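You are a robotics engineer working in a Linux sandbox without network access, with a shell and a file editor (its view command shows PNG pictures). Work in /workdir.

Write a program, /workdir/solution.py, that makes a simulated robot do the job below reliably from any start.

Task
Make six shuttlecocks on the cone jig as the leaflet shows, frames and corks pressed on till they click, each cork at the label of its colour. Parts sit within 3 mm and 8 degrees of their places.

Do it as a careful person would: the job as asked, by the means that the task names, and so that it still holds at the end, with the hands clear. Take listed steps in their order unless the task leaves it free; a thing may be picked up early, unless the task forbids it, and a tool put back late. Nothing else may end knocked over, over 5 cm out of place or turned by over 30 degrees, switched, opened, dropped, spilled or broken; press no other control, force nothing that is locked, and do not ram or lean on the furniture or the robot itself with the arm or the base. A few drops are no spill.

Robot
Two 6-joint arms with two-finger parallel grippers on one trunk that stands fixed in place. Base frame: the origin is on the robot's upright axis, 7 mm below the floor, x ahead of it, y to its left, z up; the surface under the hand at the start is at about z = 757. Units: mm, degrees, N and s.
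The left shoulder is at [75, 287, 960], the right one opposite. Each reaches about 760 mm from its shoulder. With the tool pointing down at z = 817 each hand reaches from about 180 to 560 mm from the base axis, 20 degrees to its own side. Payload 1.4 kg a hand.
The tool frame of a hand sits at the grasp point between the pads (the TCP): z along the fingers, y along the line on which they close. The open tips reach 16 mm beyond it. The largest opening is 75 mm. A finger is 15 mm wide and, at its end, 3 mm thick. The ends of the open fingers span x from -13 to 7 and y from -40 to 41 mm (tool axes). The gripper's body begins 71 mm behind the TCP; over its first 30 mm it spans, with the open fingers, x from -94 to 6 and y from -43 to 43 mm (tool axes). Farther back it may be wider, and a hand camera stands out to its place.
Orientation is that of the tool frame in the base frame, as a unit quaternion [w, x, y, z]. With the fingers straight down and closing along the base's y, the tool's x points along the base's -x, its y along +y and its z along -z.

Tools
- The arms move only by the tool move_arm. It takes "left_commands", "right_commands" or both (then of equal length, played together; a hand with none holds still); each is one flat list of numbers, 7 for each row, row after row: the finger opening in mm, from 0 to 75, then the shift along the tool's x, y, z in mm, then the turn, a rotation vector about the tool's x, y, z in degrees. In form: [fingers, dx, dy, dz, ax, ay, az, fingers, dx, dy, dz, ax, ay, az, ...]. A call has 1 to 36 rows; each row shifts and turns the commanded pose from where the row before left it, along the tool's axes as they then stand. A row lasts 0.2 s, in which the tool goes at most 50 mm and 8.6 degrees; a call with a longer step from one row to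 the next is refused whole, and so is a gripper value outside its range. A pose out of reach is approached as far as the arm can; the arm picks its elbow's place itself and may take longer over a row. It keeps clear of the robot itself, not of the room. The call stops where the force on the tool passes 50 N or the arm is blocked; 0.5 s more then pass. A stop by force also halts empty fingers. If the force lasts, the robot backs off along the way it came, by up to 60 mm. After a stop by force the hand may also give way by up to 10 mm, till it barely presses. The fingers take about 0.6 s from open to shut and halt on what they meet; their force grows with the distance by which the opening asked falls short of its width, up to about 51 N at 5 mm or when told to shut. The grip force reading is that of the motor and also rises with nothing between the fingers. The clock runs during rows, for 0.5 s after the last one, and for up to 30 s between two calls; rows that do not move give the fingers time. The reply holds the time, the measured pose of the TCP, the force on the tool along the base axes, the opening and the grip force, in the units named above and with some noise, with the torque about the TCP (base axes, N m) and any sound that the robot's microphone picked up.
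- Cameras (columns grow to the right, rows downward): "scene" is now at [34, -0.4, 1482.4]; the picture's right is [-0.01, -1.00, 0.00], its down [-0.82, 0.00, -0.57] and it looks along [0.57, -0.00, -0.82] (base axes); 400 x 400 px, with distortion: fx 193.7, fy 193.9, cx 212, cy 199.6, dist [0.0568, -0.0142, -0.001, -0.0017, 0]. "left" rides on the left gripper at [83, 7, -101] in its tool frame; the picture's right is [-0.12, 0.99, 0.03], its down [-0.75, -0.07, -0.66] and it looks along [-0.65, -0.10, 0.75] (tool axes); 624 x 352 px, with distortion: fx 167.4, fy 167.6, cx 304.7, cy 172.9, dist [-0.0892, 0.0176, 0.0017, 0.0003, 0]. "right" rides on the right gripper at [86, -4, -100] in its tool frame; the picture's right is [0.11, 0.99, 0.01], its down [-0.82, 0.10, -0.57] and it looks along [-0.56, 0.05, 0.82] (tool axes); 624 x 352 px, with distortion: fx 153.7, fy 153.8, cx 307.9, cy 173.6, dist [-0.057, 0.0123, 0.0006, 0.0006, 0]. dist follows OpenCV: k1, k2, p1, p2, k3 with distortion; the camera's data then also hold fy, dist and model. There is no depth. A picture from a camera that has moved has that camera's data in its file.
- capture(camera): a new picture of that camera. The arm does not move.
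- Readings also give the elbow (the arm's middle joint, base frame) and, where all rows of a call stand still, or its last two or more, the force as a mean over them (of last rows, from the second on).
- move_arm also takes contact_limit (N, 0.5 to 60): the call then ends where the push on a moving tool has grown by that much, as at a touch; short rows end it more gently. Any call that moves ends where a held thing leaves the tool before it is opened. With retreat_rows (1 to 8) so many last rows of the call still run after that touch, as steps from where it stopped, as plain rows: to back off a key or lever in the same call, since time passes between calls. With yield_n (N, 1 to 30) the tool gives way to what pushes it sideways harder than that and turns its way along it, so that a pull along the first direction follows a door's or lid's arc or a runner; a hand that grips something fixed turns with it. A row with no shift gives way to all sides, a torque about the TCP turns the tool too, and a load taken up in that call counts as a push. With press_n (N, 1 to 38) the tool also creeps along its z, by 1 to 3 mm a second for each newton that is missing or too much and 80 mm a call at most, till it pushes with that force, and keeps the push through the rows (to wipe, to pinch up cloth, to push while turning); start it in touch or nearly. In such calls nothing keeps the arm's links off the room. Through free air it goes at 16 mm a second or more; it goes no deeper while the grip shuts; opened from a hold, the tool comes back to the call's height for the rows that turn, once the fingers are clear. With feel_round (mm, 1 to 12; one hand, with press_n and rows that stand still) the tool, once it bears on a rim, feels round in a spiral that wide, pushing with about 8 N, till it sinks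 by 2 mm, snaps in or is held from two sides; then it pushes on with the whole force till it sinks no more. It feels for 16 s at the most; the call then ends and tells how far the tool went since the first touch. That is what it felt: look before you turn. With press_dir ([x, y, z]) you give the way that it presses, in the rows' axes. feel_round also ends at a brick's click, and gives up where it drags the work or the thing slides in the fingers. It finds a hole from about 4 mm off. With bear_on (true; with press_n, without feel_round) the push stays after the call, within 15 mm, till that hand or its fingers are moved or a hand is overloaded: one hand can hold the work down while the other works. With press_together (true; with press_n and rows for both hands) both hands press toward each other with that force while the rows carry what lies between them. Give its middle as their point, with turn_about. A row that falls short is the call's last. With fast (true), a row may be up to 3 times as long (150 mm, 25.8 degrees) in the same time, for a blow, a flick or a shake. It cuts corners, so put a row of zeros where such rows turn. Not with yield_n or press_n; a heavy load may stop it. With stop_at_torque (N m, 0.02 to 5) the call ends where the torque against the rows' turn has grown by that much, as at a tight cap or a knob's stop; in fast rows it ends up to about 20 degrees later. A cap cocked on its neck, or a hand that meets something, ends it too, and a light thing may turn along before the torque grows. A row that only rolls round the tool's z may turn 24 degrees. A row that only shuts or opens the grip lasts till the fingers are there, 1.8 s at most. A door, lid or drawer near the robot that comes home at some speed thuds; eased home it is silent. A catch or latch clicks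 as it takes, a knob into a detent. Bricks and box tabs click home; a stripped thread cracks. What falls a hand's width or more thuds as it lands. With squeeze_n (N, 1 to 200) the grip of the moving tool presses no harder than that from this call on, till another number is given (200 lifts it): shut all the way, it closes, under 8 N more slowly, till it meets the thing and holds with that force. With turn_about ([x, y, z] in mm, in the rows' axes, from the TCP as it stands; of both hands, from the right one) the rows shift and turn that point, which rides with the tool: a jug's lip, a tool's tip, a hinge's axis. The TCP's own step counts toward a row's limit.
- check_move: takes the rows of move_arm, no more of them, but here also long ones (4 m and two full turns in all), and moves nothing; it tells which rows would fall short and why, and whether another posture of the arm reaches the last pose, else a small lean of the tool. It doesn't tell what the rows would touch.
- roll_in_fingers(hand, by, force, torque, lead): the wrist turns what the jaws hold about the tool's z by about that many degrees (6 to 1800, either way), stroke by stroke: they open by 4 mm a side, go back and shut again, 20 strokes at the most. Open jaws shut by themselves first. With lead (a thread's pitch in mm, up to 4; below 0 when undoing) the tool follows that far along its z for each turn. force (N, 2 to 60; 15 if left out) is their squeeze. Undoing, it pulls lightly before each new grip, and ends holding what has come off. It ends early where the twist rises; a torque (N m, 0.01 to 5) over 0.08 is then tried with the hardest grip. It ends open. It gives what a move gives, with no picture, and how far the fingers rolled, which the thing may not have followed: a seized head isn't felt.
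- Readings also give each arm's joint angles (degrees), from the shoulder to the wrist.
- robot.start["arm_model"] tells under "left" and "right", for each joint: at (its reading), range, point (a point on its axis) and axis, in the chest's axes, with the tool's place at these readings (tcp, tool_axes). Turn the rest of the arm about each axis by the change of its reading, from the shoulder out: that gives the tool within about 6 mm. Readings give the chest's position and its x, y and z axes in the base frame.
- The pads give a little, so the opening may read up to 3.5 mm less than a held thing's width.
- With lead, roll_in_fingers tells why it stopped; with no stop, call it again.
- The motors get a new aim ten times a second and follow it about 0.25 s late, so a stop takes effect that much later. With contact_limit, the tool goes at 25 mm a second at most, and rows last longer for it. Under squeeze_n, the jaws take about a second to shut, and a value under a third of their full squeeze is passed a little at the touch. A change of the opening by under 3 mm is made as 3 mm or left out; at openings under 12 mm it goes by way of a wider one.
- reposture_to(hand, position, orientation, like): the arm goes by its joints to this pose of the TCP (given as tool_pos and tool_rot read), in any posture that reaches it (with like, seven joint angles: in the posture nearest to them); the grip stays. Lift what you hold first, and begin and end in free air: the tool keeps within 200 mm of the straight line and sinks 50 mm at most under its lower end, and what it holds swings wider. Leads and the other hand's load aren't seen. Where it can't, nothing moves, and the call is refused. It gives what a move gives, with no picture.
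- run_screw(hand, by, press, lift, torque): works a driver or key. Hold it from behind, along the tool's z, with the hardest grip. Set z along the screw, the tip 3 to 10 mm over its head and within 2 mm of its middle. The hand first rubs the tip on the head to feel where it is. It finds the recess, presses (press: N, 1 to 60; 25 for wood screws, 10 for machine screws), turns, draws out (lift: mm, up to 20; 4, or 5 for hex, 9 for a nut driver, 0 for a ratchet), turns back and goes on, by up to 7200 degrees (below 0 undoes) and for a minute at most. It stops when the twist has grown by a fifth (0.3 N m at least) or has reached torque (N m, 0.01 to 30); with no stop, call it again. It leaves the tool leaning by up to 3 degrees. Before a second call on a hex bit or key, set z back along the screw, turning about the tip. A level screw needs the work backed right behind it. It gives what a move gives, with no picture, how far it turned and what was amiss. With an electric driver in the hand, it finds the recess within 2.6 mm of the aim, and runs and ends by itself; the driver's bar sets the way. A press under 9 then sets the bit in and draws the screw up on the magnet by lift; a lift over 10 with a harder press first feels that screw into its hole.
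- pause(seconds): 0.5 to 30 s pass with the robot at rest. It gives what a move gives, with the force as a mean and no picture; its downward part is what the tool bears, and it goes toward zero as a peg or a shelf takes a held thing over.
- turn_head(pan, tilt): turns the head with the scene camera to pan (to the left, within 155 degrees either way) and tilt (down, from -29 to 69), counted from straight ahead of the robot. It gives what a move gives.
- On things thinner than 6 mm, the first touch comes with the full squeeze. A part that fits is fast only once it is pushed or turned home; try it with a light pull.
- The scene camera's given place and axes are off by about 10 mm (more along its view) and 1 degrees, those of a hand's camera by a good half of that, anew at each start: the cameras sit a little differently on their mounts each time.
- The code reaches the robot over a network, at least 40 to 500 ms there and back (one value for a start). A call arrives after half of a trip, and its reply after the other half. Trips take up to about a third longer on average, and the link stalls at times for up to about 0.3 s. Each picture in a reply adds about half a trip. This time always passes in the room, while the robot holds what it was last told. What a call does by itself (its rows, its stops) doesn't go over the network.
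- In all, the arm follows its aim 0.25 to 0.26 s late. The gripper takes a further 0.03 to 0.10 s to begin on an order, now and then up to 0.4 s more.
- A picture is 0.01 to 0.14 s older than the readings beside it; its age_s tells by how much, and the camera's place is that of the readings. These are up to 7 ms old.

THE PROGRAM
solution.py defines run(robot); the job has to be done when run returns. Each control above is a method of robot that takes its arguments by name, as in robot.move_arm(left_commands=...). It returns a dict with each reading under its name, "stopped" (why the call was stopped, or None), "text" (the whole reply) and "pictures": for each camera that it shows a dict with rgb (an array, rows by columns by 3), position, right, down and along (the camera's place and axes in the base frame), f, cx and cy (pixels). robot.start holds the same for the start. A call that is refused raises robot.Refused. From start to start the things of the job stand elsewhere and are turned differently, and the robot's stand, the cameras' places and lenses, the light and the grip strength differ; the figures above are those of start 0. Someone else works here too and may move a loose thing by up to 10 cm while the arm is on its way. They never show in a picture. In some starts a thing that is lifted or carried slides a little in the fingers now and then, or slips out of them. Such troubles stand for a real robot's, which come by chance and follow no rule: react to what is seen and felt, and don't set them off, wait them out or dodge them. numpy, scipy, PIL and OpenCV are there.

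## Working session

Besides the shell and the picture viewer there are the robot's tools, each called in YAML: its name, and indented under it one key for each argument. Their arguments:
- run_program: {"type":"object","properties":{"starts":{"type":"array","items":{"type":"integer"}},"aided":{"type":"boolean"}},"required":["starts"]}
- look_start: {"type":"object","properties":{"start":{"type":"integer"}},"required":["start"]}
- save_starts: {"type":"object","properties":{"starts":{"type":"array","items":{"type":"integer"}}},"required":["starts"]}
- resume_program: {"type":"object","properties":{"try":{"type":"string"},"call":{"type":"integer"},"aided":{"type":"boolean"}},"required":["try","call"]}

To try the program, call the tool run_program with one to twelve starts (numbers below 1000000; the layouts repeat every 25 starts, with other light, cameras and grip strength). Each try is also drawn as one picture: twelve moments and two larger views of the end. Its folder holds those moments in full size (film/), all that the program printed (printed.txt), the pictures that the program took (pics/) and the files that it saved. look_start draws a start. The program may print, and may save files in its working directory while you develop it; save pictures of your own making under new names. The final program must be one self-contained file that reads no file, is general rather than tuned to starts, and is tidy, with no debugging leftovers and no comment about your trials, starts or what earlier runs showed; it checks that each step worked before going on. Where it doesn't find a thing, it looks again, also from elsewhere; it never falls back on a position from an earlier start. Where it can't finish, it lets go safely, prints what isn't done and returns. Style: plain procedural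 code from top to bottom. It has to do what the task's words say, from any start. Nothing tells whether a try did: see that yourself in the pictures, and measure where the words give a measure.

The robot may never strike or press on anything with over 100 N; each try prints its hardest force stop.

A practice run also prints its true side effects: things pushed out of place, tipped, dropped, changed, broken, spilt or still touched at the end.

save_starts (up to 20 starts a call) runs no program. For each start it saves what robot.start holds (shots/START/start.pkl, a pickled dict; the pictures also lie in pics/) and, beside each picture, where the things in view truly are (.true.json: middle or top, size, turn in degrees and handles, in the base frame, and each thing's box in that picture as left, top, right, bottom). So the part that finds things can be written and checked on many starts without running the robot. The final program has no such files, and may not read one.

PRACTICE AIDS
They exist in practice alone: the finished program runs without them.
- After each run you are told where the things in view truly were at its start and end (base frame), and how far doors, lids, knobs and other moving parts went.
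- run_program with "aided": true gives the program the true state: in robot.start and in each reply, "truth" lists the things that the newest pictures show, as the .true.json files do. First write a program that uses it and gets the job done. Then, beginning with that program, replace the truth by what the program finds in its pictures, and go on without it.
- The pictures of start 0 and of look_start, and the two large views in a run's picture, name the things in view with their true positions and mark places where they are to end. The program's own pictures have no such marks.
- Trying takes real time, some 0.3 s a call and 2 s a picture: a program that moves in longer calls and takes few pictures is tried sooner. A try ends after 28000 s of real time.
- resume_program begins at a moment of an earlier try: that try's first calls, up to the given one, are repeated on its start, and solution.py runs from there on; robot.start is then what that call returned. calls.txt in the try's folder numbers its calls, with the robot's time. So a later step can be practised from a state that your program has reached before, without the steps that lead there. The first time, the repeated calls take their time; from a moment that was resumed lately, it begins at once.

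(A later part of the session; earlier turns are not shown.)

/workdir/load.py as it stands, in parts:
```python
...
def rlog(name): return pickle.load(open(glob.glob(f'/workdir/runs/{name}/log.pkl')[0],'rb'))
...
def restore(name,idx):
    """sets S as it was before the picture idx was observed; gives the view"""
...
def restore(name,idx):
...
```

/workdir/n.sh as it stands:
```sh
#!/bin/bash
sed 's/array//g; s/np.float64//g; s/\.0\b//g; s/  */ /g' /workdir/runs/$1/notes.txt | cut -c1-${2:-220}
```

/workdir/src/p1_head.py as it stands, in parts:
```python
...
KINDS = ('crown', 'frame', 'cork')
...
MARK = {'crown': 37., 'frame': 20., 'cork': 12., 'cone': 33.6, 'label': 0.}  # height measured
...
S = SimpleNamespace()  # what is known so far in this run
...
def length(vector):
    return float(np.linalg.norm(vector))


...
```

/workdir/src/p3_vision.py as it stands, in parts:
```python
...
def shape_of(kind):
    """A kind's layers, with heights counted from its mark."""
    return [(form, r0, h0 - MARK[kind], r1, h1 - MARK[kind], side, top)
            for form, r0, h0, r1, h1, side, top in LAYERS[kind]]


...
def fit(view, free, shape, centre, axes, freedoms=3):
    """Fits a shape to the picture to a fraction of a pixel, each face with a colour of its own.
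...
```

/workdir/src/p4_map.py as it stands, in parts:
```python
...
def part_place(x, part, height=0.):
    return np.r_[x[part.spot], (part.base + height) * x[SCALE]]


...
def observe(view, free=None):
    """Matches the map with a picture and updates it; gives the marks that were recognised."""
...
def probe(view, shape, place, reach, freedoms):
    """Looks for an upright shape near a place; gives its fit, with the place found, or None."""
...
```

```bash
cd /workdir && ./n.sh 027_start218 | awk -F'[][]' '$2>=60 && $2<=335' | grep -v INSPECT | cut -c1-170; python3 tr.py 027_start218 280 295 1 | cut -c1-220; python3 tr.py 027_start218 312 326 1 | cut -c1-220
```

```text
[65] lowered [ 0.4 0.2 -0.8]
[68] set down [400. 320. 0.] True
[73] IDENTIFIED crown crown [ 588.1 -176.5] [ 592.3 -175.2]
[78] pick crown right 28 [ 589.8 -175.2] off [ 0.3 -0.1 -0.5]
[81] held 0.29 [ 1.9 -0.1 0.4]
[89] hover [ 0.2 0.2 12.8]
[90] peck 0 [ 0.3 0.2 -0.5]
[92] fitted crown 45.00 -95.00
[93] seen 45.00 -95.00 1 [1]
[98] NOT THERE crown [687.3 75.9]
[98] OVERVIEW True []
[101] overview [3, 6, 6] 1
[108] pick crown left 12 [498. 376.7] off [-0.9 -0.6 0. ]
[111] held 0.52 [-0.3 0.1 -0. ]
[121] hover [ 0.7 0.4 10.4]
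[122] peck 0 [-0.6 -0.1 0.8]
[124] fitted crown -45.00 95.00
[125] seen -45.00 95.00 1 [1]
[132] pick crown left 16 [564.2 260.2] off [0.2 0.1 0.6]
[135] held 0.31 [ 0.4 -0.3 0. ]
[141] hover [-0.3 -0.5 9.9]
[142] peck 0 [-0.1 -0.7 0.4]
[144] fitted crown -45.00 0.00
[145] seen -45.00 0.00 1 [1]
[151] pick crown left 24 [400. 320.1] off [-0.9 -0.6 -0.1]
[154] held 0.44 [-0. 0.1 -0. ]
[162] hover [ 0.5 -0.2 10.5]
[163] peck 0 [-0.5 -0.1 0.5]
[165] fitted crown -45.00 -95.00
[166] seen -45.00 -95.00 1 [1]
[166] SEARCH crown
[171] OVERVIEW True []
[172] overview [1, 6, 6] 0
[176] NOT THERE crown [687.1 76.6]
[176] OVERVIEW True []
[179] overview [0, 6, 6] 1
[224] FEW MARKS 1 False
[236] SEARCH crown
[241] OVERVIEW True []
[242] overview [1, 6, 6] 0
[249] pick crown left 48 [687.2 75.7] off [ 0. 0.1 -0.1]
[252] HELD UNFIT 0.45 [0.1 0.4 0.5]
[256] FEW MARKS 1 True
[258] lowered [-0.9 0.7 -1.6]
[261] set down [520. 320. 0.] True
[267] pick crown left 32 [518.2 320.6] off [ 0.8 0.1 -0.6]
[270] held 0.59 [-0.2 0.1 -0.1]
[280] hover [ 1.4 0.6 13.2]
[281] peck 0 [0.8 0.2 0.6]
[283] fitted crown 45.00 0.00
[284] seen 45.00 0.00 1 [1]
[290] pick frame left 28 [333.3 -14.1] off [-0.9 1.2 -0.1]
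[291] STOP stopped in row 1 (left hand): the force on the tool passed its limit a
[293] held 0.59 [1.7 0.3 0.2]
[303] hover [ 0.4 -0.4 11.1]
[304] peck 0 [-1.1 0.1 1.5]
[307] press 14.00 True [-2.7 -0. -6.7] [2.85, -0.58, 14.56] 0.00 None
[310] fitted frame 45.00 95.00
[311] seen 45.00 95.00 2 [2]
[321] pick frame right 32 [ 375.9 -242.5] off [-2. 0. -0.6]
[322] STOP stopped in row 1 (right hand): the force on the tool passed its limit 
[324] held 0.62 [1.1 0.7 0.2]
280 l tcp [591.3  48.5  76.2] tilt 32 op 43.1 foot [594.   47.3  28.5] | crown[594  56 806] t1 crown[496  63 793] t0
    281 [592.6  51.4 826.7] [-0.2 -1.4 -0.8] 43.1  
    282 [589.7  52.5 825.4] [-3.7  1.5 -0.2] 61.1  
    283 [589.7  52.9 864.1] [ 0.8 -0.1 -0.7] 61.1  
284 l tcp [587.7  49.9 101.1] tilt 31 op 61.1 foot - | crown[593  55 793] t0 crown[496  63 793] t0
    285 [589.1  52.  867.5] [ 1.1 -1.   0.1] 61.1  
    286 [331.6 -18.2 853.1] [0.  0.  0.2] 61.1  
287 l tcp [331.9 -12.6  88.9] tilt 28 op 61.1 foot - | frame[334 -10 778] t0 frame[360  76 778] t0
    288 [330.8 -17.5 830.5] [-0.2  0.2 -1.3] 18.9  
289 l tcp [331.8 -11.8  66.6] tilt 28 op 18.9 foot - | frame[334 -10 778] t0 frame[360  76 778] t0
    290 [329.7 -17.7 817.9] [-0.1  0.5  1. ] 18.9  
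    291 [331.7 -17.6 819. ] [ 0.6 -0.5  2.3] 11.2  stopped in row 1 (left hand): the force on the too
    292 [330.8 -17.4 818.6] [-0.4  0.2  0.4] 11.2  
293 l tcp [332.2 -11.2  54.5] tilt 28 op 11.2 foot [333.7 -12.9  -0.4] | frame[335  -9 778] t0 frame[360  76 778] t0
    294 [330.9 -15.9 838.8] [-0.6  0.3 -0.8] 11.2  
    295 [ 219.3  327.3 1081.8] [-0.9  1.1  1. ] 10.8  
    312 [600.1 156.9 908.5] [ 0.5 -0.5 -0.5] 39.1  
    313 [ 219.9  329.4 1081.3] [-0.2 -1.9 -2.5] 39.1  
    314 [ 246.2 -519.1 1153.1] [ 0.1 -0.3  0.5] 61.4  
    315 [ 374.7 -235.   845.5] [-0.4 -0.5 -0.4] 61.4  
316 r tcp [ 370.7 -239.9   87.4] tilt 32 op 61.4 foot - | frame[ 380 -239  778] t0 cork[ 332 -282  768] t0
    317 [ 376.3 -237.2  823.5] [-0.7 -0.4 -0.4] 19.2  
318 r tcp [ 372.7 -241.6   65.9] tilt 32 op 19.2 foot - | frame[ 380 -239  778] t0 cork[ 332 -282  768] t0
    319 [ 376.  -237.7  823.6] [-0.6  0.6  0. ] 19.2  
320 r tcp [ 372.1 -242.    66.3] tilt 32 op 19.2 foot - | frame[ 380 -239  778] t0 cork[ 332 -282  768] t0
    321 [ 374.9 -238.2  810.6] [ 0.  -0.3  1.3] 19.2  
    322 [ 375.5 -236.9  811.4] [ 1.4 -0.2  1.9] 13.3  stopped in row 1 (right hand): the force on the to
    323 [ 375.5 -237.5  811.6] [1.5 0.8 0. ] 11.2  
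324 r tcp [ 371.8 -242.2   54.3] tilt 32 op 11.2 foot [ 375.5 -241.3    0.2] | frame[ 380 -236  778] t1 cork[ 332 -282  768] t0
    325 [ 374.7 -237.6  833.9] [ 0.4  0.5 -1.1] 11.2  
    326 [ 250.9 -518.1 1160.1] [-0.4  0.6 -2.1] 11.2  
```

```bash
cd /workdir && ./n.sh 027_start224 | awk -F'[][]' '$2>=225 && $2<=262' | cut -c1-170; python3 tr.py 027_start224 228 246 1 | cut -c1-220
```

```text
[225] press 10.00 True [-0.1 -0.7 -3.9] [1.79, 0.94, 10.48] 0.00 None
[228] fitted frame 45.00 -95.00
[229] seen 45.00 -95.00 2 [2]
[237] pick frame right 24 [ 560.4 -119.3] off [-0.9 -0.9 0.1]
[238] STOP stopped in row 1 (right hand): the force on the tool passed its limit 
[240] held 0.60 [ 1.7 -0.3 0.2]
[248] hover [-0.6 0.1 6.1]
[249] peck 0 [-1.9 0.3 1.8]
[250] press 5.00 True [ 0.1 -0.4 -2.2] [-0.72, -0.92, 3.95] 0.00 None
[253] fitted frame 45.00 0.00
[254] seen 45.00 0.00 2 [2]
    228 [481.9 -45.  891.2] [-0.2 -0.3 -0.8] 36.2  
229 r tcp [484.5 -59.6 136.4] tilt 15 op 36.2 foot - | frame[484 -46 824] t0 crown[484 -46 788] t0
    230 [482.  -44.7 894.1] [-1.4 -0.1 -0.5] 57.1  
    231 [ 559.8 -105.1  843.1] [6.9 2.7 0.1] 57.1  
232 r tcp [ 559.9 -120.5   88.2] tilt 24 op 57.1 foot - | frame[ 560 -104  773] t0 frame[484 -46 824] t0
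    233 [ 556.8 -103.7  816.3] [ 1.  -0.3 -0.9] 17.1  
234 r tcp [ 557.5 -119.8   61.3] tilt 24 op 17.1 foot - | frame[ 560 -104  773] t0 frame[484 -46 824] t0
    235 [ 559.2 -104.1  820. ] [-1.  -0.1 -0.4] 17.1  
236 r tcp [ 559.6 -119.8   64.6] tilt 24 op 17.1 foot - | frame[ 560 -104  773] t0 frame[484 -46 824] t0
    237 [ 557.7 -104.7  806.7] [-2.6  0.1 -0.5] 17.1  
    238 [ 560.3 -103.5  807.9] [-0.2  0.4  2.1] 10.3  stopped in row 1 (right hand): the force on the to
    239 [ 559.8 -103.3  808.6] [0.3 0.5 0. ] 10.3  
240 r tcp [ 560.4 -119.3   53.3] tilt 25 op 10.3 foot [ 559.8 -119.     0.7] | frame[ 562 -103  773] t0 crown[484 -46 788] t0
    241 [ 558.7 -103.9  826.5] [-0.6 -0.2 -0.5] 10.3  
    242 [ 273.  -392.6 1067.5] [-1.9  0.8 -2.2] 10.3  
    243 [ 272.5 -392.9 1068.8] [ 0.1 -0.6  1.4] 10.3  
    244 [ 272.4 -393.1 1068.8] [0.1 0.6 0.4] 10.3  
    245 [478.2  52.5 884.4] [-0.1  0.2  0.1] 10.3  
246 r tcp [483.8  37.4 128. ] tilt 25 op 10.3 foot [484.9  38.3  75.6] | frame[481  53 848] t0 crown[481  50 788] t0
```

```bash
cd /workdir && cat > t71.py <<'E'
exec(open('/workdir/load.py').read())
for n,i in (('027_start218',291),('027_start218',322),('027_start224',238)):
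    L=rlog(n)
    for k in (i-1,i,i+1):
        nm,kw,d=L[k]
        print(n,k,{a:(b if not isinstance(b,list) else len(b)//7) for a,b in kw.items()})
        if k==i: print(d['text'][:900])
E
python3 t71.py; cat runs/027_start218/printed.txt | tail; ls runs/027_start218
```

```text
027_start218 290 {'left_commands': 16}
027_start218 291 {'left_commands': 3, 'squeeze_n': 10.0}
t: 752.6
left_tool_pos: [331.7, -17.6, 819.0]
left_tool_rot: [0.237, 0.391, 0.882, -0.114]
left_contact_force: [0.4, -0.4, -0.5]
left_mean force: [0.64, -0.54, 2.29]
left_moment: [0.01, 0.0, 0.04]
left_opening: 11.2
left_grasp_force: 22.9
left_joint angles: [49.2, 25.0, 0.0, 115.6, 8.9, 89.9, 1.4]
left_elbow: [146.1, 199.9, 1199.1]
right_tool_pos: [246.9, -519.2, 1156.1]
right_tool_rot: [0.343, 0.372, 0.847, -0.165]
right_contact_force: [-0.5, -0.3, 0.4]
right_mean force: [-0.32, -0.09, -1.05]
right_moment: [-0.01, -0.02, 0.01]
right_opening: 61.4
right_grasp_force: 0.0
right_joint angles: [-49.2, -16.8, 0.0, 85.5, 66.5, 90.1, -1.8]
right_elbow: [23.1, -257.1, 1213.1]
left joints allow a turn about the tool's z of: [120.0, -120.0]
chest position: [-0.1, -0.1, 959.9]
chest axes: [[1.0, 0.0, 0.0], [0.0, 1.0, 0.0], [0.0, 0.0, 1.0]]
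head pan, tilt: [9.9, 63.1]
stops so far: 1, the hardest at
027_start218 292 {'left_commands': 3, 'squeeze_n': 200.0}
027_start218 321 {'right_commands': 16}
027_start218 322 {'right_commands': 3, 'squeeze_n': 10.0}
t: 839.0
left_tool_pos: [220.0, 329.4, 1081.2]
left_tool_rot: [0.254, -0.085, 0.963, 0.027]
left_contact_force: [0.5, 0.7, -0.4]
left_mean force: [-0.03, -0.98, -1.07]
left_moment: [0.01, 0.0, -0.01]
left_opening: 39.1
left_grasp_force: 0.0
left_joint angles: [-9.9, -34.8, 0.0, 106.2, 79.0, 90.6, 0.0]
left_elbow: [-69.0, 278.2, 1177.2]
right_tool_pos: [375.5, -236.9, 811.4]
right_tool_rot: [0.275, -0.117, 0.954, 0.031]
right_contact_force: [0.3, 0.3, -0.5]
right_mean force: [1.38, -0.21, 1.87]
right_moment: [0.01, 0.01, -0.01]
right_opening: 13.3
right_grasp_force: 0.1
right_joint angles: [11.1, 8.2, 0.0, 142.0, -2.3, 88.8, -2.5]
right_elbow: [115.9, -289.1, 1221.0]
right joints allow a turn about the tool's z of: [120.0, -120.0]
chest position: [-0.1, -0.1, 959.9]
chest axes: [[1.0, 0.0, 0.0], [0.0, 1.0, 0.0], [0.0, 0.0, 1.0]]
head pan, tilt: [9.9, 63.1]
stops so far: 2, the hardest at 
027_start218 323 {'right_commands': 3, 'squeeze_n': 200.0}
027_start224 237 {'right_commands': 16}
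027_start224 238 {'right_commands': 3, 'squeeze_n': 10.0}
t: 545.4
left_tool_pos: [254.2, 327.3, 1057.3]
left_tool_rot: [0.177, -0.129, 0.975, 0.029]
left_contact_force: [0.6, -0.3, -0.2]
left_mean force: [-0.61, -0.44, -1.14]
left_moment: [-0.01, -0.04, -0.04]
left_opening: 36.2
left_grasp_force: 0.0
left_joint angles: [-6.7, -22.5, 0.0, 104.4, 77.7, 93.6, 7.7]
left_elbow: [-20.0, 291.2, 1204.2]
right_tool_pos: [560.3, -103.5, 807.9]
right_tool_rot: [0.212, -0.174, 0.96, 0.063]
right_contact_force: [-9.6, -3.9, -0.4]
right_mean force: [-0.25, 0.38, 2.06]
right_moment: [0.09, -0.08, 0.08]
right_opening: 10.3
right_grasp_force: 15.6
right_joint angles: [20.6, 53.6, 0.0, 66.9, 34.0, 87.3, 0.6]
right_elbow: [278.1, -218.0, 1116.9]
right joints allow a turn about the tool's z of: [120.0, -120.0]
chest position: [0.0, 0.1, 960.0]
chest axes: [[1.0, 0.0, 0.0], [0.0, 1.0, 0.0], [0.0, 0.0, 1.0]]
head pan, tilt: [-0.1, 58.1]
stops so far: 1, the hardest
027_start224 239 {'right_commands': 3, 'squeeze_n': 200.0}
calls.txt
film
film.png
log.pkl
notes.txt
pics
printed.txt
snaps.pkl
solution.py
```

```bash
cd /workdir && cat src/p4_map.py; cat m.py; python3 m.py 027_start218 1.3 2 98,176,245,247
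```

```text
# ---------------------------------------------------------------- the map

def prior_spread():
    arm = np.r_[14, 7, 6, np.radians([.4, 1.2, 1.]), np.radians([1, .8, .8, 3.5, 3, 3]),
                np.radians([.25, .3, .3]), .5, .35, .4, np.radians([.2, .2, .2]), play_spread()]
    sigma = np.r_[.06, 12, 20, 20, .1, 8, 8, 15, np.radians([1, 1, 1]), arm, arm, [.6] * 12, [30] * 2 * MOST_PARTS]
    return np.diag(sigma ** 2)


def play_spread():
    return np.radians([.12, .07, .07, .12, .12, .15])


def begin(robot):
    S.robot, S.reply = robot, robot.start
    S.held = S.busy = None
    S.lens, S.mount, S.clicks = {}, {}, 0
    S.opening, S.astray = dict.fromkeys(HANDS, 75.), dict.fromkeys(HANDS, False)
    S.aim = {hand: read_pose(hand, S.reply) for hand in HANDS}
    for hand, (place, axes) in S.aim.items():
        picture = robot.start['pictures'][hand]
        S.mount[hand] = axes.T @ (picture['position'] - place), axes.T @ camera_axes(picture)


def clear_map():
    S.P = prior_spread()
    S.x = np.zeros(len(S.P))
    S.x[[SCALE, TABLE]] = 1., 750.
    for hand in HANDS:
        S.x[ARM[hand]][SAG] = np.radians([.4, .2, .4])
    S.last_joints = {hand: np.zeros(6) for hand in HANDS}
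    S.label_hues = {column: np.zeros(3) for column in CONE_COLUMNS}
    spots = (slice(at, at + 2) for at in range(FIRST_SPOT, len(S.x), 2))
    S.seats = [SimpleNamespace(row=row, column=column, level=0, seen=0, failures=0, spot=next(spots))
               for row in CONE_ROWS for column in CONE_COLUMNS]
    S.spots, S.parts, S.strays, S.stale, S.leaflet = list(spots), [], [], False, None


def camera_axes(picture):
    return np.array([picture['right'], picture['down'], picture['along']], float).T


def capture(camera):
    picture = S.robot.capture(camera=camera)['pictures'][camera]
    if camera not in S.lens:
        S.lens[camera] = make_lens(picture)
    rgb = np.asarray(picture['rgb'], np.float32)
    chroma = rgb - rgb.mean(2, keepdims=True)
    view = SimpleNamespace(camera=camera, lens=S.lens[camera], rgb=rgb, chroma=chroma,
                           bright=detail(rgb[..., 0], 4), vivid=detail(np.linalg.norm(chroma, axis=2), 4),
                           place=np.array(picture['position'], float), axes=camera_axes(picture))
    if camera in HANDS:
        view.joints, view.opening = read_joints(camera, S.reply), S.reply[camera + '_opening']
    return view


def camera_pose(x, view):
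    """Where the camera truly was, in the table frame."""
    if view.camera == 'scene':
        return view.place + x[SCENE][:3] - x[TABLE] * UP, rot(x[SCENE][3:]) @ view.axes
    hand = view.camera
    axes = view.axes @ S.mount[hand][1].T
    place, axes = corrected(x, hand, view.joints, view.place - axes @ S.mount[hand][0], axes)
    offset, turn = mount_of(hand, x[ARM[hand]][MOUNT])
    return place + axes @ offset, axes @ turn


def on_level(view, uv, height):
    """The point at a height over the table that a pixel shows."""
    eye, axes = camera_pose(S.x, view)
    way = axes @ ray(view.lens, uv)
    return eye + way * (height - eye[2]) / min(way[2], -.01)


def on_jig(x, point):
    return np.r_[x[JIG][:2], 0] + rot([0, 0, x[JIG][2]]) @ point * x[SCALE]


def seat_place(x, seat, height):
    return on_jig(x, [seat.row, seat.column, height]) + np.r_[x[seat.spot], 0] * (seat.level > 0)


def part_place(x, part, height=0.):
    return np.r_[x[part.spot], (part.base + height) * x[SCALE]]


def new_part(kind):
    return SimpleNamespace(kind=kind, hue=np.zeros(3), failures=0, relays=0)


def enter(part, place, sigma, base=0.):
    """Enters a part in the map as standing at this place, with its foot at the height base."""
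    part.spot = next(spot for spot in S.spots if all(spot != other.spot for other in S.parts))
    part.base, part.misses, part.sightings, part.known = base, 0, 0, False
    S.parts.append(part)
    S.x[part.spot] = place[:2]
    loosen(part.spot, sigma)


def forget(part):
    S.parts = [other for other in S.parts if other is not part]


def landmarks():
    """Everything in the map that a picture can be matched with."""
    marks = [SimpleNamespace(part=part, seat=None, shape=shape_of(part.kind), height=MARK[part.kind])
             for part in S.parts]
    for seat in S.seats:
        shape, height = shape_of('cone'), PLATE_TOP + MARK['cone']
        if seat.level:
            shape, height = stack_shape(seat.level), SEATED['crown'] + MARK['crown']
        marks.append(SimpleNamespace(part=None, seat=seat, shape=shape, height=height))
    return marks + [SimpleNamespace(part=None, seat=None, shape=shape_of('label'), column=column)
                    for column in CONE_COLUMNS]


def mark_places(x, marks):
    return np.array([part_place(x, mark.part, mark.height) if mark.part
                     else seat_place(x, mark.seat, mark.height) if mark.seat
                     else on_jig(x, [LABEL_ROW, mark.column, PLATE_TOP]) for mark in marks])


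def expected(x, view, marks):
    """Where marks lie in the camera's frame, and how that changes with the state."""
    eye, axes = camera_pose(x, view)
    places = mark_places(x, marks)
    centres = (places - eye) @ axes
    slopes = np.zeros((len(marks), 3, len(x)))
    own = range(len(x))[ARM.get(view.camera, SCENE)]
    for i in [*range(JIG.stop), *own]:
        moved = x.copy()
        moved[i] += 1e-5
        if i in own or i == TABLE:
            new_eye, new_axes = camera_pose(moved, view)
            slopes[..., i] = ((places - new_eye) @ new_axes - centres) * 1e5
        else:
            slopes[..., i] = (mark_places(moved, marks) - places) @ axes * 1e5
    for slope, mark in zip(slopes, marks):
        if mark.part or (mark.seat and mark.seat.level):
            slope[:, (mark.part or mark.seat).spot] = axes[:2].T
    return centres, slopes


def loosen(indices, sigma, keep=0.):
    """Forgets (all but the share keep of) what is known about some entries of the state."""
    S.P[indices, :] *= keep
    S.P[:, indices] *= keep
    S.P[indices, indices] += np.diag(np.ones(indices.stop - indices.start) * sigma ** 2 * (1 - keep ** 2))


def update(view, marks):
    """Robust Kalman update with the fitted marks; gives those that agree with the rest."""
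    if not marks:
        return []
    seen = np.array([mark.fit.centre for mark in marks]) / S.x[SCALE]
    whiten = np.array([np.linalg.inv(np.linalg.cholesky(mark.fit.spread[:3, :3])) for mark in marks])
    x, weight = S.x, np.ones(len(marks))
    for _ in range(3):
        centres, slopes = expected(x, view, marks)
        slopes[..., SCALE] -= seen
        slopes = (whiten @ slopes).reshape(-1, len(x))
        news = np.einsum('nij,nj->ni', whiten, seen * x[SCALE] - centres).ravel() + slopes @ (x - S.x)
        shared = slopes @ S.P
        for _ in range(5):
            gain = np.linalg.solve(shared @ slopes.T + np.diag(np.repeat(1 / weight, 3)), shared).T
            misfit = ((news - slopes @ (gain @ news)).reshape(-1, 3) ** 2).sum(1)
            weight = 1 / (1 + misfit / 5)
        x = S.x + gain @ news
    S.x, S.P = x, S.P - gain @ shared
    S.P = (S.P + S.P.T) / 2
    return [mark for mark, value in zip(marks, misfit) if value < 25]


def in_picture(view, centre):
    middle = view.lens.size / 2
    return centre[2] > .2 * length(centre) and np.all(np.abs(pixel(view.lens, centre) - middle) < middle - 8)


def best_turn(view, marks):
    """The turn of the camera that lines all marks up with the picture at once."""
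    span = np.radians(np.arange(-12, 12.1, .75))
    turns = Rotation.from_rotvec(np.stack(np.meshgrid(span, span, span), -1).reshape(-1, 3)).as_matrix()
    votes = np.zeros(len(turns))
    for mark in marks:
        scores = np.maximum(match_map(view, mark.shape, mark.centre, mark.axes, 60), 0) ** 3
        shift = pixel(view.lens, turns @ mark.centre) - pixel(view.lens, mark.centre)
        u, v = np.clip(np.round(shift).astype(int) + 60, 0, 120).T
        votes += blur(cv2.dilate(scores, disc_kernel(4)), 1.5)[v, u]
    return turns[np.argmax(votes)]


def match_marks(view, free):
    """Fits the marks that are in clear view, the nearest first; gives those that were tried."""
    marks, free = landmarks(), free.copy()
    axes = camera_pose(S.x, view)[1].T @ rot([0, 0, S.x[JIG][2]])
    for mark, centre, slope in zip(marks, *expected(S.x, view, marks)):
        across = np.cross(unit(centre), slope.T).T
        mark.centre, mark.axes, mark.fit = centre, axes, None
        mark.doubt = np.sqrt(np.trace(across @ S.P @ across.T)) * view.lens.f / length(centre)
        mark.clear = (length(centre) < (480 if view.camera in HANDS else 1500)
                      and (unit(centre) @ axes[:, 2] < -.17 or mark.shape[-1][0] == 'dome' and length(centre) < 220)
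                      and in_picture(view, centre))
    marks = sorted((mark for mark in marks if mark.centre[2] > .2 * length(mark.centre)),
                   key=lambda mark: length(mark.centre))
    clear = [mark for mark in marks if mark.clear]
    adrift = len(clear) >= 4 and min(mark.doubt for mark in clear) > 4 and view.camera in HANDS
    turn = best_turn(view, clear) if adrift else np.eye(3)
    for mark in marks:
        centre, mark.axes = turn @ mark.centre, turn @ mark.axes
        if mark.clear:
            radius = 8 if adrift else int(np.clip(3 * mark.doubt + 1, 3, min(24, 22 * view.lens.f / length(centre))))
            mark.fit = fit(view, free, mark.shape, search(view, mark.shape, centre, mark.axes, radius), mark.axes)
            if mark.fit and length(pixel(view.lens, mark.fit.centre) - pixel(view.lens, centre)) > 2:
                mark.fit = max(mark.fit, fit(view, free, mark.shape, centre, mark.axes) or mark.fit,
                               key=lambda match: match.score)
        mark.found = recognised(mark.shape, mark.fit)
        if mark.found:
            centre = mark.fit.centre
            if mark.part and mark.part.kind == 'cork' or mark.shape[0][0] == 'label':
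                mark.hue = hue_of(view, free, mark.shape, centre, mark.axes)
        if mark.shape[0][0] != 'label':
            hide(free, outline(view.lens, mark.shape, centre, mark.axes), 1)
    return [mark for mark in marks if mark.fit]


def observe(view, free=None):
    """Matches the map with a picture and updates it; gives the marks that were recognised."""
    free = free_pixels(view) if free is None else free
    if view.camera in HANDS:
        hand = view.camera
        keep = np.exp(-length(view.joints - S.last_joints[hand]) / .3) * .8
        play = slice(ARM[hand].start + PLAY.start, ARM[hand].stop)
        S.x[play] *= keep
        loosen(play, play_spread(), keep)
        S.last_joints[hand] = view.joints
    marks = match_marks(view, free)
    if view.camera in HANDS and len(marks) > 2 and np.mean([mark.found for mark in marks]) < .5:
        loosen(play, 8 * play_spread())
        marks = match_marks(view, free)
    agreed = update(view, [mark for mark in marks if mark.found])
    for mark in marks:
        if mark.part and not mark.part.base and length(mark.centre) < 350:
            mark.part.misses += 1
    for mark in agreed:
        if mark.part:
            mark.part.misses = 0
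            mark.part.sightings += view.camera in HANDS
            mark.part.hue = mark.part.hue + getattr(mark, 'hue', 0)
        elif not mark.seat:
            S.label_hues[mark.column] += mark.hue
    for part, other in combinations(S.parts, 2):
        if part.kind == other.kind and length(S.x[part.spot] - S.x[other.spot]) < RADIUS[part.kind]:
            forget(other)
            S.stale = True
    return agreed


def probe(view, shape, place, reach, freedoms):
    """Looks for an upright shape near a place; gives its fit, with the place found, or None."""
    eye, axes = camera_pose(S.x, view)
    centre = (place - eye) @ axes
    if length(centre) > 320 or not in_picture(view, centre):
        return None
    start = search(view, shape, centre, axes.T, int(reach * view.lens.f / length(centre)) + 1)
    match = fit(view, free_pixels(view), shape, start, axes.T, freedoms)
    if not recognised(shape, match):
        return None
    match.place, match.likeness = eye + axes @ match.centre, match_map(view, shape, match.centre, axes.T, 1).max()
    return match


def identify(view, part):
    """Finds out which kind of part stands about where this one is mapped; tells whether any does."""
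    options = []
    for kind in KINDS:
        place = part_place(S.x, part, MARK[kind])
        for reach in (5, 20):
            match = probe(view, shape_of(kind), place, reach, 3)
            if match and match.likeness > .3 and abs(match.place[2] - place[2]) < 7:
                options.append((match.score + match.likeness - .05 * abs(match.place[2] - place[2]), kind, match.place))
    if options:
        _, kind, place = max(options, key=lambda option: option[0])
        if kind != part.kind or length(place[:2] - S.x[part.spot]) > 4:
            say('IDENTIFIED', part.kind, kind, S.x[part.spot], place[:2])
            forget(part)
            part.kind, part.hue = kind, np.zeros(3)
            enter(part, place, 4.)
            observe(view)
    return bool(options) and any(other is part for other in S.parts)


def level_seen(view, seat):
    """How many parts a picture shows on a cone, or None if it doesn't tell."""
    for level, kind in reversed(list(enumerate(('cone', *KINDS)))):
        solid = [layer for layer in shape_of(kind) if layer[0] not in ('ring', 'ribs')]
        place = seat_place(S.x, seat, SEATED[kind] + MARK[kind])
        match = probe(view, solid, place, 4, 2)
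        if match and length(match.place - place) < 4.5:
            return level
    return None


def hue_of(view, free, shape, centre, axes):
    """Votes for red, green and blue from a cork's stripe or a label, more for a better view."""
    area = window(view.lens, outline(view.lens, shape, centre, axes), 5)
    faces = draw(shape, view.lens.rays[area], centre, axes)
    first, last = (np.maximum(blur(face[0], .7) - .5, 0) ** 2 * free[area] for face in (faces[0], faces[-1]))
    if min(first.sum(), last.sum()) < .05:
        return np.zeros(3)
    colour = np.tensordot(first, view.rgb[area], 2) / first.sum()
    if shape[0][0] != 'label':
        colour = colour * last.sum() / np.tensordot(last, view.rgb[area] + 1, 2)
    return (colour / colour.mean() - 1) * first.sum()


def colour_of(hue):
    return COLOURS[np.argmax(hue)] if length(hue) > .1 else None


# python3 m.py RUN scale cols idx,a-b [crop]
exec(open('/workdir/load.py').read())
import sys
def mont(run,sc,sel,crop):
    P=picfiles(run); ims=[]
    for part in sel.split(','):
        a,b=(part.split('-')*2)[:2] if '-' not in part else part.split('-')
        for i in P:
            if int(a)<=i<=int(b):
                im=cv2.imread(P[i]); im=im[::-1,::-1] if 'scene' not in P[i] else cv2.resize(im[90:316],(624,352),interpolation=cv2.INTER_CUBIC)
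                if crop: im=im[crop[1]:crop[3],crop[0]:crop[2]]
                im=cv2.resize(im,None,fx=sc,fy=sc,interpolation=cv2.INTER_CUBIC); cv2.putText(im,str(i),(3,14),0,.5,(0,255,255),1); ims.append(im)
    return ims
a=sys.argv; crop=list(map(int,a[5].split(','))) if len(a)>5 else None
cv2.imwrite('/workdir/v/a.png',grid([im for r,s in zip(a[1].split('+'),a[4].split('+')) for im in mont(r,float(a[2]),s,crop)],int(a[3])))
```

View /workdir/v/a.png

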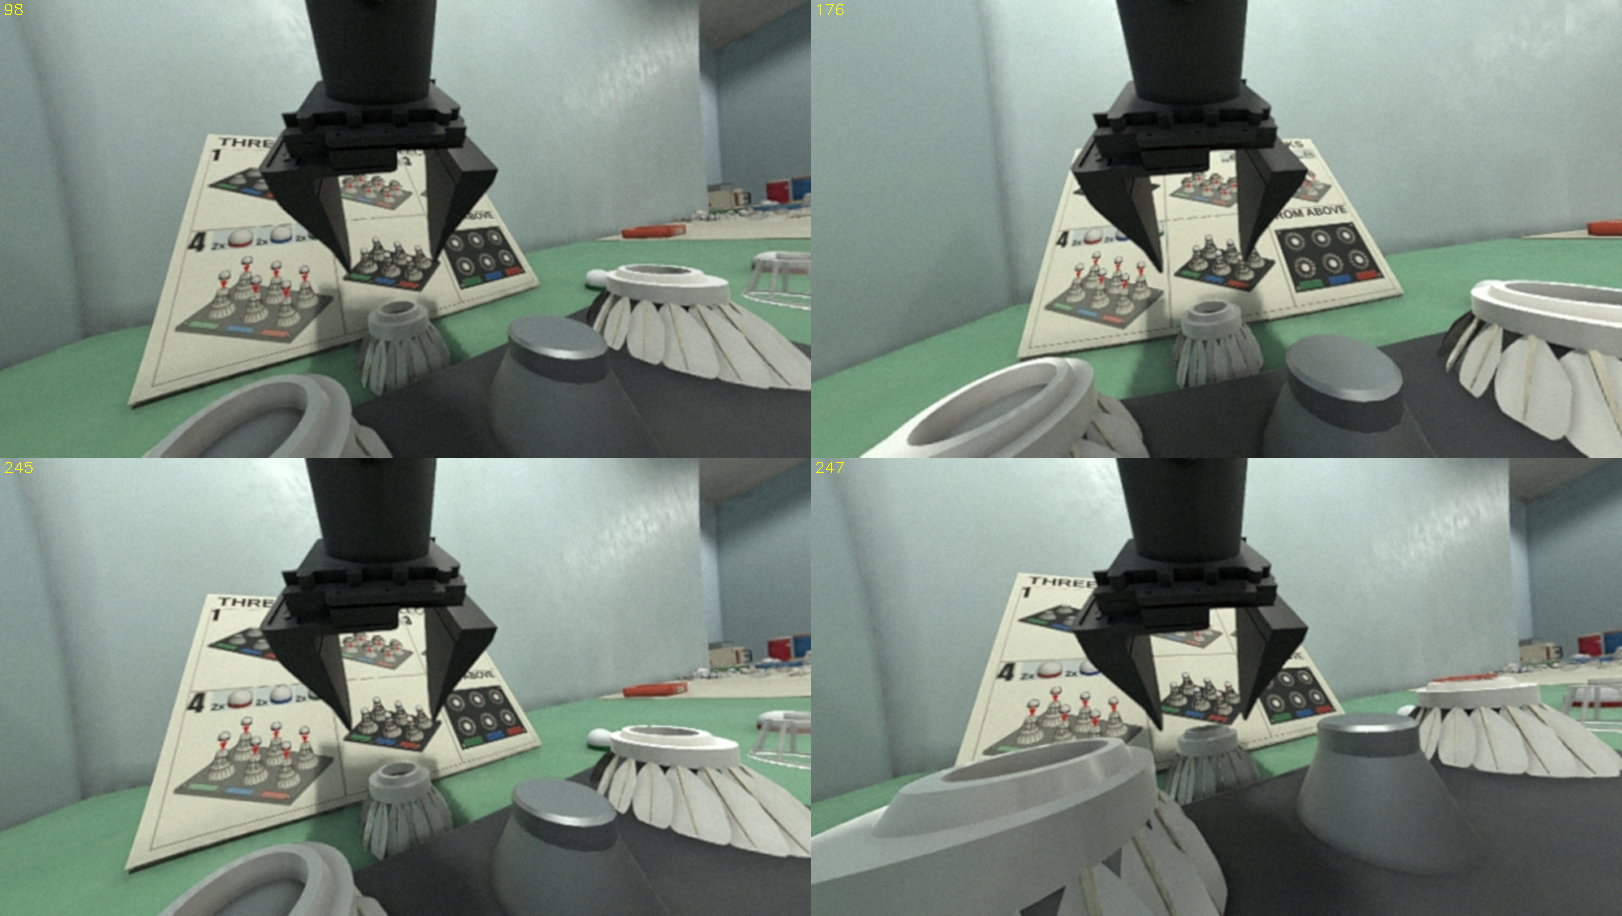

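```bash
cd /workdir && cat load.py && sed -n '/^def recognised/,/^def /p;/^def match_map/,/^def search/p;/^def search/,/^def /p' src/p3_vision.py && cat ov.py
```

```text
import os; os.environ["OMP_NUM_THREADS"]=os.environ["OPENBLAS_NUM_THREADS"]="1"
import glob
for _f in sorted(glob.glob('/workdir/src/p*.py')): exec(compile(open(_f).read(),_f,'exec'))
from geo import log, shots, save, grid, start
np.set_printoptions(suppress=True,linewidth=200)
KIND={'feather crown':'crown','nylon frame':'frame'}
class Replay:
    def __init__(s,d): s.start=d
    def capture(s,camera): return s.d
def view_of(d):
    S.robot.d=d; S.reply=d; return capture(list(d['pictures'])[0])
import pickle
def rlog(name): return pickle.load(open(glob.glob(f'/workdir/runs/{name}/log.pkl')[0],'rb'))
def commands(L,h):
    p,R=read_pose(h,L[0][2]); out=[]
    for i,(n,kw,d) in enumerate(L):
        if n=='move_arm' and h+'_commands' in kw:
            for r in np.reshape(kw[h+'_commands'],(-1,7)): p=p+R@r[1:4].round(1); R=R@rot(np.radians(r[4:].round(2)))
            out.append((i,p,R,d))
    return out
def plot(series,w=300,hh=130,title='',ylim=None):
    im=np.full((hh,w,3),255,np.uint8); A=np.concatenate([np.asarray(s,float) for s in series]); lo,hi=ylim or (A.min(),A.max()+1e-9)
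    Y=lambda v:int(hh-5-(v-lo)/(hi-lo)*(hh-10))
    cv2.line(im,(0,Y(0)),(w,Y(0)),(200,200,200))
    for s,c in zip(series,[(200,0,0),(0,0,220),(0,150,0),(0,0,0),(200,120,0),(150,0,150)]):
        pts=np.array([[int(3+i*(w-6)/max(len(s)-1,1)),Y(v)] for i,v in enumerate(s)],np.int32); cv2.polylines(im,[pts],False,c,1,cv2.LINE_AA)
        for p in pts: cv2.circle(im,tuple(map(int,p)),1,c,-1)
    cv2.putText(im,'%s %.2f..%.2f'%(title,lo,hi),(3,10),0,.35,(0,0,0)); cv2.rectangle(im,(0,0),(w-1,hh-1),(0,0,0)); return im
import os
def picfiles(name,L=None):
    D=os.path.dirname(glob.glob(f'/workdir/runs/{name}/log.pkl')[0]); L=L or rlog(name)
    fs=sorted([f for f in glob.glob(D+'/pics/*.png') if '/000_' not in f],key=lambda f:int(f.split('/')[-1].split('_')[0]))
    idx=[i for i,(n,kw,d) in enumerate(L) if n=='capture']
    assert len(idx)==len(fs),(len(idx),len(fs))
    return dict(zip(idx,fs))
def jac(h,q):
    p,R=forward(h,q); return np.array([np.r_[(forward(h,q+d)[0]-p)/1000,turn_of(forward(h,q+d)[1]@R.T)]*1e5 for d in np.eye(6)*1e-5]).T
_C={}
def restore(name,idx):
    """sets S as it was before the picture idx was observed; gives the view"""
    if name not in _C:
        _C.clear(); D=os.path.dirname(glob.glob(f'/workdir/runs/{name}/log.pkl')[0]); L=rlog(name); _C[name]=L,picfiles(name,L),pickle.load(open(D+'/snaps.pkl','rb')); S.lens={}
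    L,P,SN=_C[name]
    if idx is None: return sorted(SN)
    vars(S).update(pickle.loads(SN[idx])); keep=S.reply
    d=dict(L[idx][2]); c=L[idx][1]['camera']; d['pictures']={c:dict(d['pictures'][c],rgb=cv2.imread(P[idx])[...,::-1])}
    S.robot=Replay(L[0][2]); S.robot.d=d
    S.reply=next(L[j][2] for j in range(idx,-1,-1) if L[j][0]!='capture'); v=capture(c); S.reply=keep; return v
cv2.setNumThreads(1)
_restore=restore
def restore(name,idx):
    v=_restore(name,idx)
    if idx is not None:
        S.parts=[p for p in S.parts if getattr(p,'state','standing')=='standing']
        for p in S.parts: p.sightings=getattr(p,'sightings',0); p.base=getattr(p,'base',0); p.relays=getattr(p,'relays',0)
        if isinstance(S.leaflet,tuple): S.leaflet=None
        S.strays=getattr(S,'strays',[])
    return v
def match_map(view, shape, centre, axes, radius):
    """Correlation of the drawn shape with the picture, for shifts of up to radius pixels."""
    rows, columns = window(view.lens, outline(view.lens, shape, centre, axes), 3)
    rays = view.lens.rays[rows, columns]
    if min(rays.shape[:2]) < 6:
        return np.zeros((2 * radius + 1, 2 * radius + 1), np.float32)
    image = view.vivid if shape[0][0] == 'label' else view.bright
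    padded = cv2.copyMakeBorder(image, radius, radius, radius, radius, cv2.BORDER_CONSTANT)
    area = padded[rows.start:rows.stop + 2 * radius, columns.start:columns.stop + 2 * radius]
    return cv2.matchTemplate(area, detail(template(draw(shape, rays, centre, axes)), 4), cv2.TM_CCOEFF_NORMED)


def search(view, shape, centre, axes, radius):
def search(view, shape, centre, axes, radius):
    """The centre, moved across the picture to where the shape matches best."""
    scores = match_map(view, shape, centre, axes, radius)
    dv, du = np.mgrid[-radius:radius + 1, -radius:radius + 1]
    best = np.argmax(scores - .1 * (du ** 2 + dv ** 2) / radius ** 2)
    return ray(view.lens, pixel(view.lens, centre) + [du.flat[best], dv.flat[best]]) * length(centre)


def fit(view, free, shape, centre, axes, freedoms=3):
def recognised(shape, match):
    """Whether a fit is good enough; close up, feathers and print show that the models lack."""
    return bool(match) and match.score > min(.5, length(match.centre) / (19 * shape[0][1]))


def pattern_of(rgb, mask):
# python3 ov.py scale cols RUN:idx,idx ... [crop]
exec(open('/workdir/load.py').read())
import sys
np.set_printoptions(precision=1)
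_update=update
def update(view,marks):
    global LAST; LAST=marks; return _update(view,marks)
def overlay(n,i,sc,quiet=False):
    v=restore(n,i); before=tool_pose(v.camera)[0] if v.camera!='scene' else 0; f=free_pixels(v)
    if S.held and v.camera!='scene': follow_held(v,f)
    f0=f.copy(); ag=observe(v,f)
    im=cv2.resize(v.rgb[...,::-1].astype(np.uint8),None,fx=sc,fy=sc,interpolation=cv2.INTER_CUBIC)
    def hull(shape,c,a,col): cv2.polylines(im,[cv2.convexHull(np.round(((outline(v.lens,shape,c,a)+.5)*sc-.5)*8).astype(np.int32))],True,col,1,cv2.LINE_AA,3)
    eye,ax=camera_pose(S.x,v); txt=[]
    for m in LAST:
        c=(mark_places(S.x,[m])[0]-eye)@ax; hull(m.shape,c,ax.T@rot([0,0,S.x[JIG][2]]),(0,255,0) if any(m is a for a in ag) else (0,0,255))
        r=m.fit.centre-c; txt.append('%s%d d%.0f s%.2f r%.1f/%.1f'%(m.shape[0][0][:2],len(m.shape),length(c),m.fit.score,length(np.cross(r,unit(c))),r@unit(c)))
    if S.held and v.camera!='scene':
        p,R=tool_pose(v.camera); k=S.held.part.kind; hull(shape_of(k),(p+R@(S.held.foot+MARK[k]*S.x[0]*S.held.axes[:,2])-eye)@ax,ax.T@R@S.held.axes,(255,255,0))
    if not quiet: print(n,i,'moved',(tool_pose(v.camera)[0]-before) if v.camera!='scene' else '','; '.join(txt))
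    return im[::-1,::-1] if v.camera!='scene' else im
if __name__=='__main__':
    sc=float(sys.argv[1]); crop=[int(int(v)*sc) for v in sys.argv[-1].split(',')] if ':' not in sys.argv[-1] else None; ims=[]
    for a in sys.argv[3:]:
        if ':' in a:
            n,I=a.split(':')
            for i in I.split(','):
                im=overlay(n,int(i),sc); im=(im[crop[1]:crop[3],crop[0]:crop[2]] if crop else im).copy(); cv2.putText(im,n[4:]+':'+i,(3,14),0,.5,(0,255,255)); ims.append(im)
    cv2.imwrite('/workdir/v/a.png',grid(ims,int(sys.argv[2])))
```

```bash
cd /workdir && cat > t72.py <<'E'
exec(open('/workdir/load.py').read())
import re,sys
np.set_printoptions(precision=1)
def say(*a): pass
for f in sorted(glob.glob('runs/02[3-7]_*/notes.txt')):
    n=f.split('/')[1]
    for m in re.finditer(r'\[(\d+)\] NOT THERE (\w+) \[([^\]]*)\]',open(f).read()):
        i=int(m[1]); xy=np.array(m[3].split(),float)
        try: v=restore(n,i)
        except Exception as e: print(n,i,'err',e); continue
        part=min(S.parts,key=lambda p:length(S.x[p.spot]-xy))
        S.P[part.spot, part.spot] += 4 * np.eye(2)
        ag=observe(v); mine=[k for k in ag if k.part is part]
        out=[]
        for kind in KINDS:
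            place = part_place(S.x, part, MARK[kind])
            for reach in (5,20):
                k=probe(v,shape_of(kind),place,reach,3)
                if k: out.append('%s%d s%.2f l%.2f %s'%(kind,reach,k.score,k.likeness,k.place-place))
        print(n,i,part.kind,xy,'misses',part.misses,'agreed',['%.2f'%k.fit.score for k in mine],out)
E
python3 t72.py | cut -c1-260
```

```text
023_start126 29 cork [ 363.1 -458.5] misses 1 agreed [] []
023_start127 35 frame [406.2 464.4] misses 1 agreed [] []
023_start127 487 cork [328.9 460.9] misses 1 agreed [] []
023_start129 105 crown [511.9 248.8] misses 1 agreed [] []
023_start130 55 crown [601.  171.4] misses 1 agreed [] []
023_start132 29 cork [ 223.1 -513.5] misses 1 agreed [] []
023_start132 36 cork [ 256.9 -208. ] misses 1 agreed [] []
023_start132 42 cork [ 259.7 -143.9] misses 1 agreed [] []
023_start132 54 crown [ 231.  -457.7] misses 1 agreed [] []
023_start132 60 cork [262.2 -71.1] misses 1 agreed [] []
023_start132 66 cork [ 259.5 -128.1] misses 1 agreed [] []
023_start132 72 crown [ 231.2 -453.8] misses 1 agreed [] []
023_start132 78 cork [ 259.8 -135.6] misses 1 agreed [] []
023_start132 84 frame [238.5 334. ] misses 1 agreed [] []
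023_start132 90 crown [ 227.9 -453. ] misses 1 agreed [] []
023_start132 96 cork [ 259.8 -132. ] misses 1 agreed [] []
023_start132 103 cork [ 257.6 -211.4] misses 1 agreed [] []
023_start132 109 cork [ 227.7 -515.9] misses 1 agreed [] []
023_start132 303 frame [537.6 305.9] misses 1 agreed [] ['crown20 s0.29 l0.24 [ 13.3 -14.   -1.9]']
023_start132 309 cork [ 218.4 -522.3] misses 1 agreed [] []
023_start132 315 crown [ 222.2 -457. ] misses 1 agreed [] []
023_start132 321 cork [ 256.2 -139.9] misses 1 agreed [] []
023_start132 328 cork [267.8 211.4] misses 1 agreed [] []
023_start132 334 cork [259.  -71.2] misses 1 agreed [] []
023_start133 30 cork [369.5 -71.7] misses 1 agreed [] []
023_start133 36 cork [ 548.7 -125.3] misses 1 agreed [] ['crown20 s0.57 l0.13 [-14.9  13.9 -10. ]', 'frame20 s0.53 l0.61 [-4.4 22.4 13.7]']
023_start133 42 cork [483.4  20.8] misses 1 agreed [] []
023_start133 54 cork [474.   98.8] misses 1 agreed [] ['crown20 s0.40 l0.28 [ -4.  -17.8 -13.5]']
023_start133 60 crown [470.2 -42.2] misses 1 agreed [] []
023_start133 66 cork [ 373.1 -116.3] misses 1 agreed [] ['crown20 s0.28 l0.23 [-12.3  -4.8   6.2]']
023_start133 72 cork [ 559.1 -133. ] misses 1 agreed [] ['crown20 s0.60 l0.12 [-15.1  14.6 -10.8]', 'frame20 s0.43 l0.60 [-3.6 22.6 11. ]']
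023_start133 78 crown [466.4 -67.6] misses 1 agreed [] []
023_start133 85 cork [573.2 -27.1] misses 1 agreed [] ['crown20 s0.26 l0.16 [-16.4  -1.7   3. ]']
023_start133 97 cork [496.   12.8] misses 1 agreed [] []
023_start133 104 cork [587.1  76.7] misses 1 agreed [] ['crown20 s0.80 l0.20 [-12.4 -16.1   3.3]']
023_start133 114 cork [ 458.7 -123.2] misses 1 agreed [] []
023_start133 162 crown [413.7 208.5] misses 0 agreed ['0.57'] ['crown5 s0.59 l0.29 [ 0.2  0.4 -0.2]', 'crown20 s0.60 l0.27 [ 0.6  1.2 -0.5]']
023_start133 168 crown [545.8 307.8] misses 0 agreed ['0.61'] ['crown5 s0.64 l0.67 [ 6.2 -0.9 -8.5]', 'crown20 s0.64 l0.67 [ 6.2 -0.9 -8.5]']
023_start133 174 cork [ 379.3 -124.3] misses 1 agreed [] []
023_start133 200 crown [356.5  68. ] misses 0 agreed ['0.30'] ['crown5 s0.31 l0.25 [-3.5 -3.9  2.5]', 'crown20 s0.29 l0.24 [-2.9 -3.3  2.2]']
023_start133 206 crown [415.7 337.5] misses 0 agreed ['0.60'] ['crown5 s0.61 l0.62 [ 7.3  0.1 -9.5]', 'crown20 s0.60 l0.62 [ 7.2  0.1 -9.5]']
023_start133 238 cork [ 564.8 -132.7] misses 1 agreed [] ['crown20 s0.62 l0.14 [-14.    7.   -9.3]', 'frame20 s0.55 l0.62 [-2.1 15.  13.2]']
023_start133 245 cork [ 466.5 -120.1] misses 1 agreed [] []
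023_start133 251 cork [509.9  52.4] misses 1 agreed [] []
023_start133 258 cork [398.4 -93.6] misses 1 agreed [] []
023_start133 280 cork [580. -23.] misses 1 agreed [] ['crown20 s0.81 l0.41 [ -2.4   7.6 -16.7]', 'frame20 s0.57 l0.55 [-2.6  7.2 20.3]']
023_start133 287 crown [486.5 -73.7] misses 1 agreed [] []
023_start133 294 cork [ 385.2 -152. ] misses 0 agreed [] []
023_start133 300 cork [590.8  84.1] misses 1 agreed [] []
023_start133 338 crown [357.6  74.9] misses 0 agreed ['0.43'] ['crown5 s0.44 l0.26 [-0.3 -0.4  0.3]', 'crown20 s0.44 l0.26 [-0.3 -0.4  0.3]']
023_start133 516 cork [ 517. -593.] misses 1 agreed [] []
023_start133 673 cork [ 479.6 -583.8] misses 1 agreed [] []
023_start133 679 frame [ 546.1 -594.1] misses 1 agreed [] []
023_start133 991 cork [ 385.4 -149.5] misses 1 agreed [] []
023_start133 997 frame [ 524.7 -308.2] misses 1 agreed [] []
023_start133 1159 cork [ 385.2 -149.5] misses 1 agreed [] []
023_start141 41 cork [ 244.2 -331.5] misses 1 agreed [] []
023_start147 77 crown [524.5 366. ] misses 1 agreed [] []
024_start145 358 cork [358.8 -60.1] misses 1 agreed [] []
024_start166 154 crown [379.2 319.4] misses 1 agreed [] []
024_start171 231 cork [601.   76.7] misses 1 agreed [] []
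024_start171 260 crown [602.8  59.5] misses 5 agreed [] []
024_start171 309 crown [600.   55.1] misses 1 agreed [] []
024_start171 382 cork [601.6  67.5] misses 1 agreed [] []
024_start171 389 crown [598.9  47.7] misses 1 agreed [] []
024_start171 400 crown [596.8  47.6] misses 1 agreed [] []
024_start171 672 crown [598.7  50.4] misses 1 agreed [] []
024_start171 683 crown [599.  49.] misses 1 agreed [] []
024_start171 694 crown [598.   48.1] misses 1 agreed [] []
024_start172 29 crown [348.6 -48.3] misses 1 agreed [] []
025_start155 320 frame [ 609.5 -109.8] misses 0 agreed [] []
025_start155 529 cork [ 607.5 -108.6] misses 0 agreed ['0.61'] ['cork5 s0.61 l0.27 [ 1.3  0.7 -1.3]', 'cork20 s0.61 l0.27 [ 1.3  0.7 -1.3]']
025_start155 702 cork [ 607.2 -108.6] misses 0 agreed ['0.66'] ['cork5 s0.65 l0.28 [ 2.3  1.3 -2.4]', 'cork20 s0.65 l0.28 [ 2.3  1.3 -2.4]']
025_start163 533 cork [556.4 136.3] misses 1 agreed [] []
025_start163 540 cork [ 500.3 -138.9] misses 1 agreed [] []
025_start163 785 cork [557.  136.6] misses 1 agreed [] []
025_start163 795 cork [556.1 135.8] misses 1 agreed [] []
025_start163 824 cork [558.5 136.1] misses 1 agreed [] []
025_start163 834 cork [555.5 135.7] misses 1 agreed [] []
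026_start204 131 crown [ 530.4 -228.8] misses 1 agreed [] []
026_start205 118 crown [558.4 274.5] misses 1 agreed [] []
026_start207 129 crown [322.3 347.7] misses 1 agreed [] []
026_start210 39 crown [648.4 197.5] misses 1 agreed [] []
027_start217 245 frame [378.3  87.8] misses 1 agreed [] []
027_start218 98 crown [687.3  75.9] misses 0 agreed ['0.69'] ['crown5 s0.68 l0.25 [-0.3  0.1  0.1]', 'crown20 s0.67 l0.25 [-0.3  0.1  0.1]']
027_start218 176 crown [687.1  76.6] misses 0 agreed ['0.64'] ['crown5 s0.71 l0.22 [ 3.  -0.7 -1. ]', 'crown20 s0.71 l0.22 [ 3.  -0.7 -1. ]']
027_start219 29 crown [457.8 324.9] misses 1 agreed [] []
027_start223 100 crown [505.2 -85.2] misses 1 agreed [] []
027_start224 35 crown [479.6 266. ] misses 1 agreed [] []
027_start235 304 frame [ 466.8 -185.5] misses 1 agreed [] []
```

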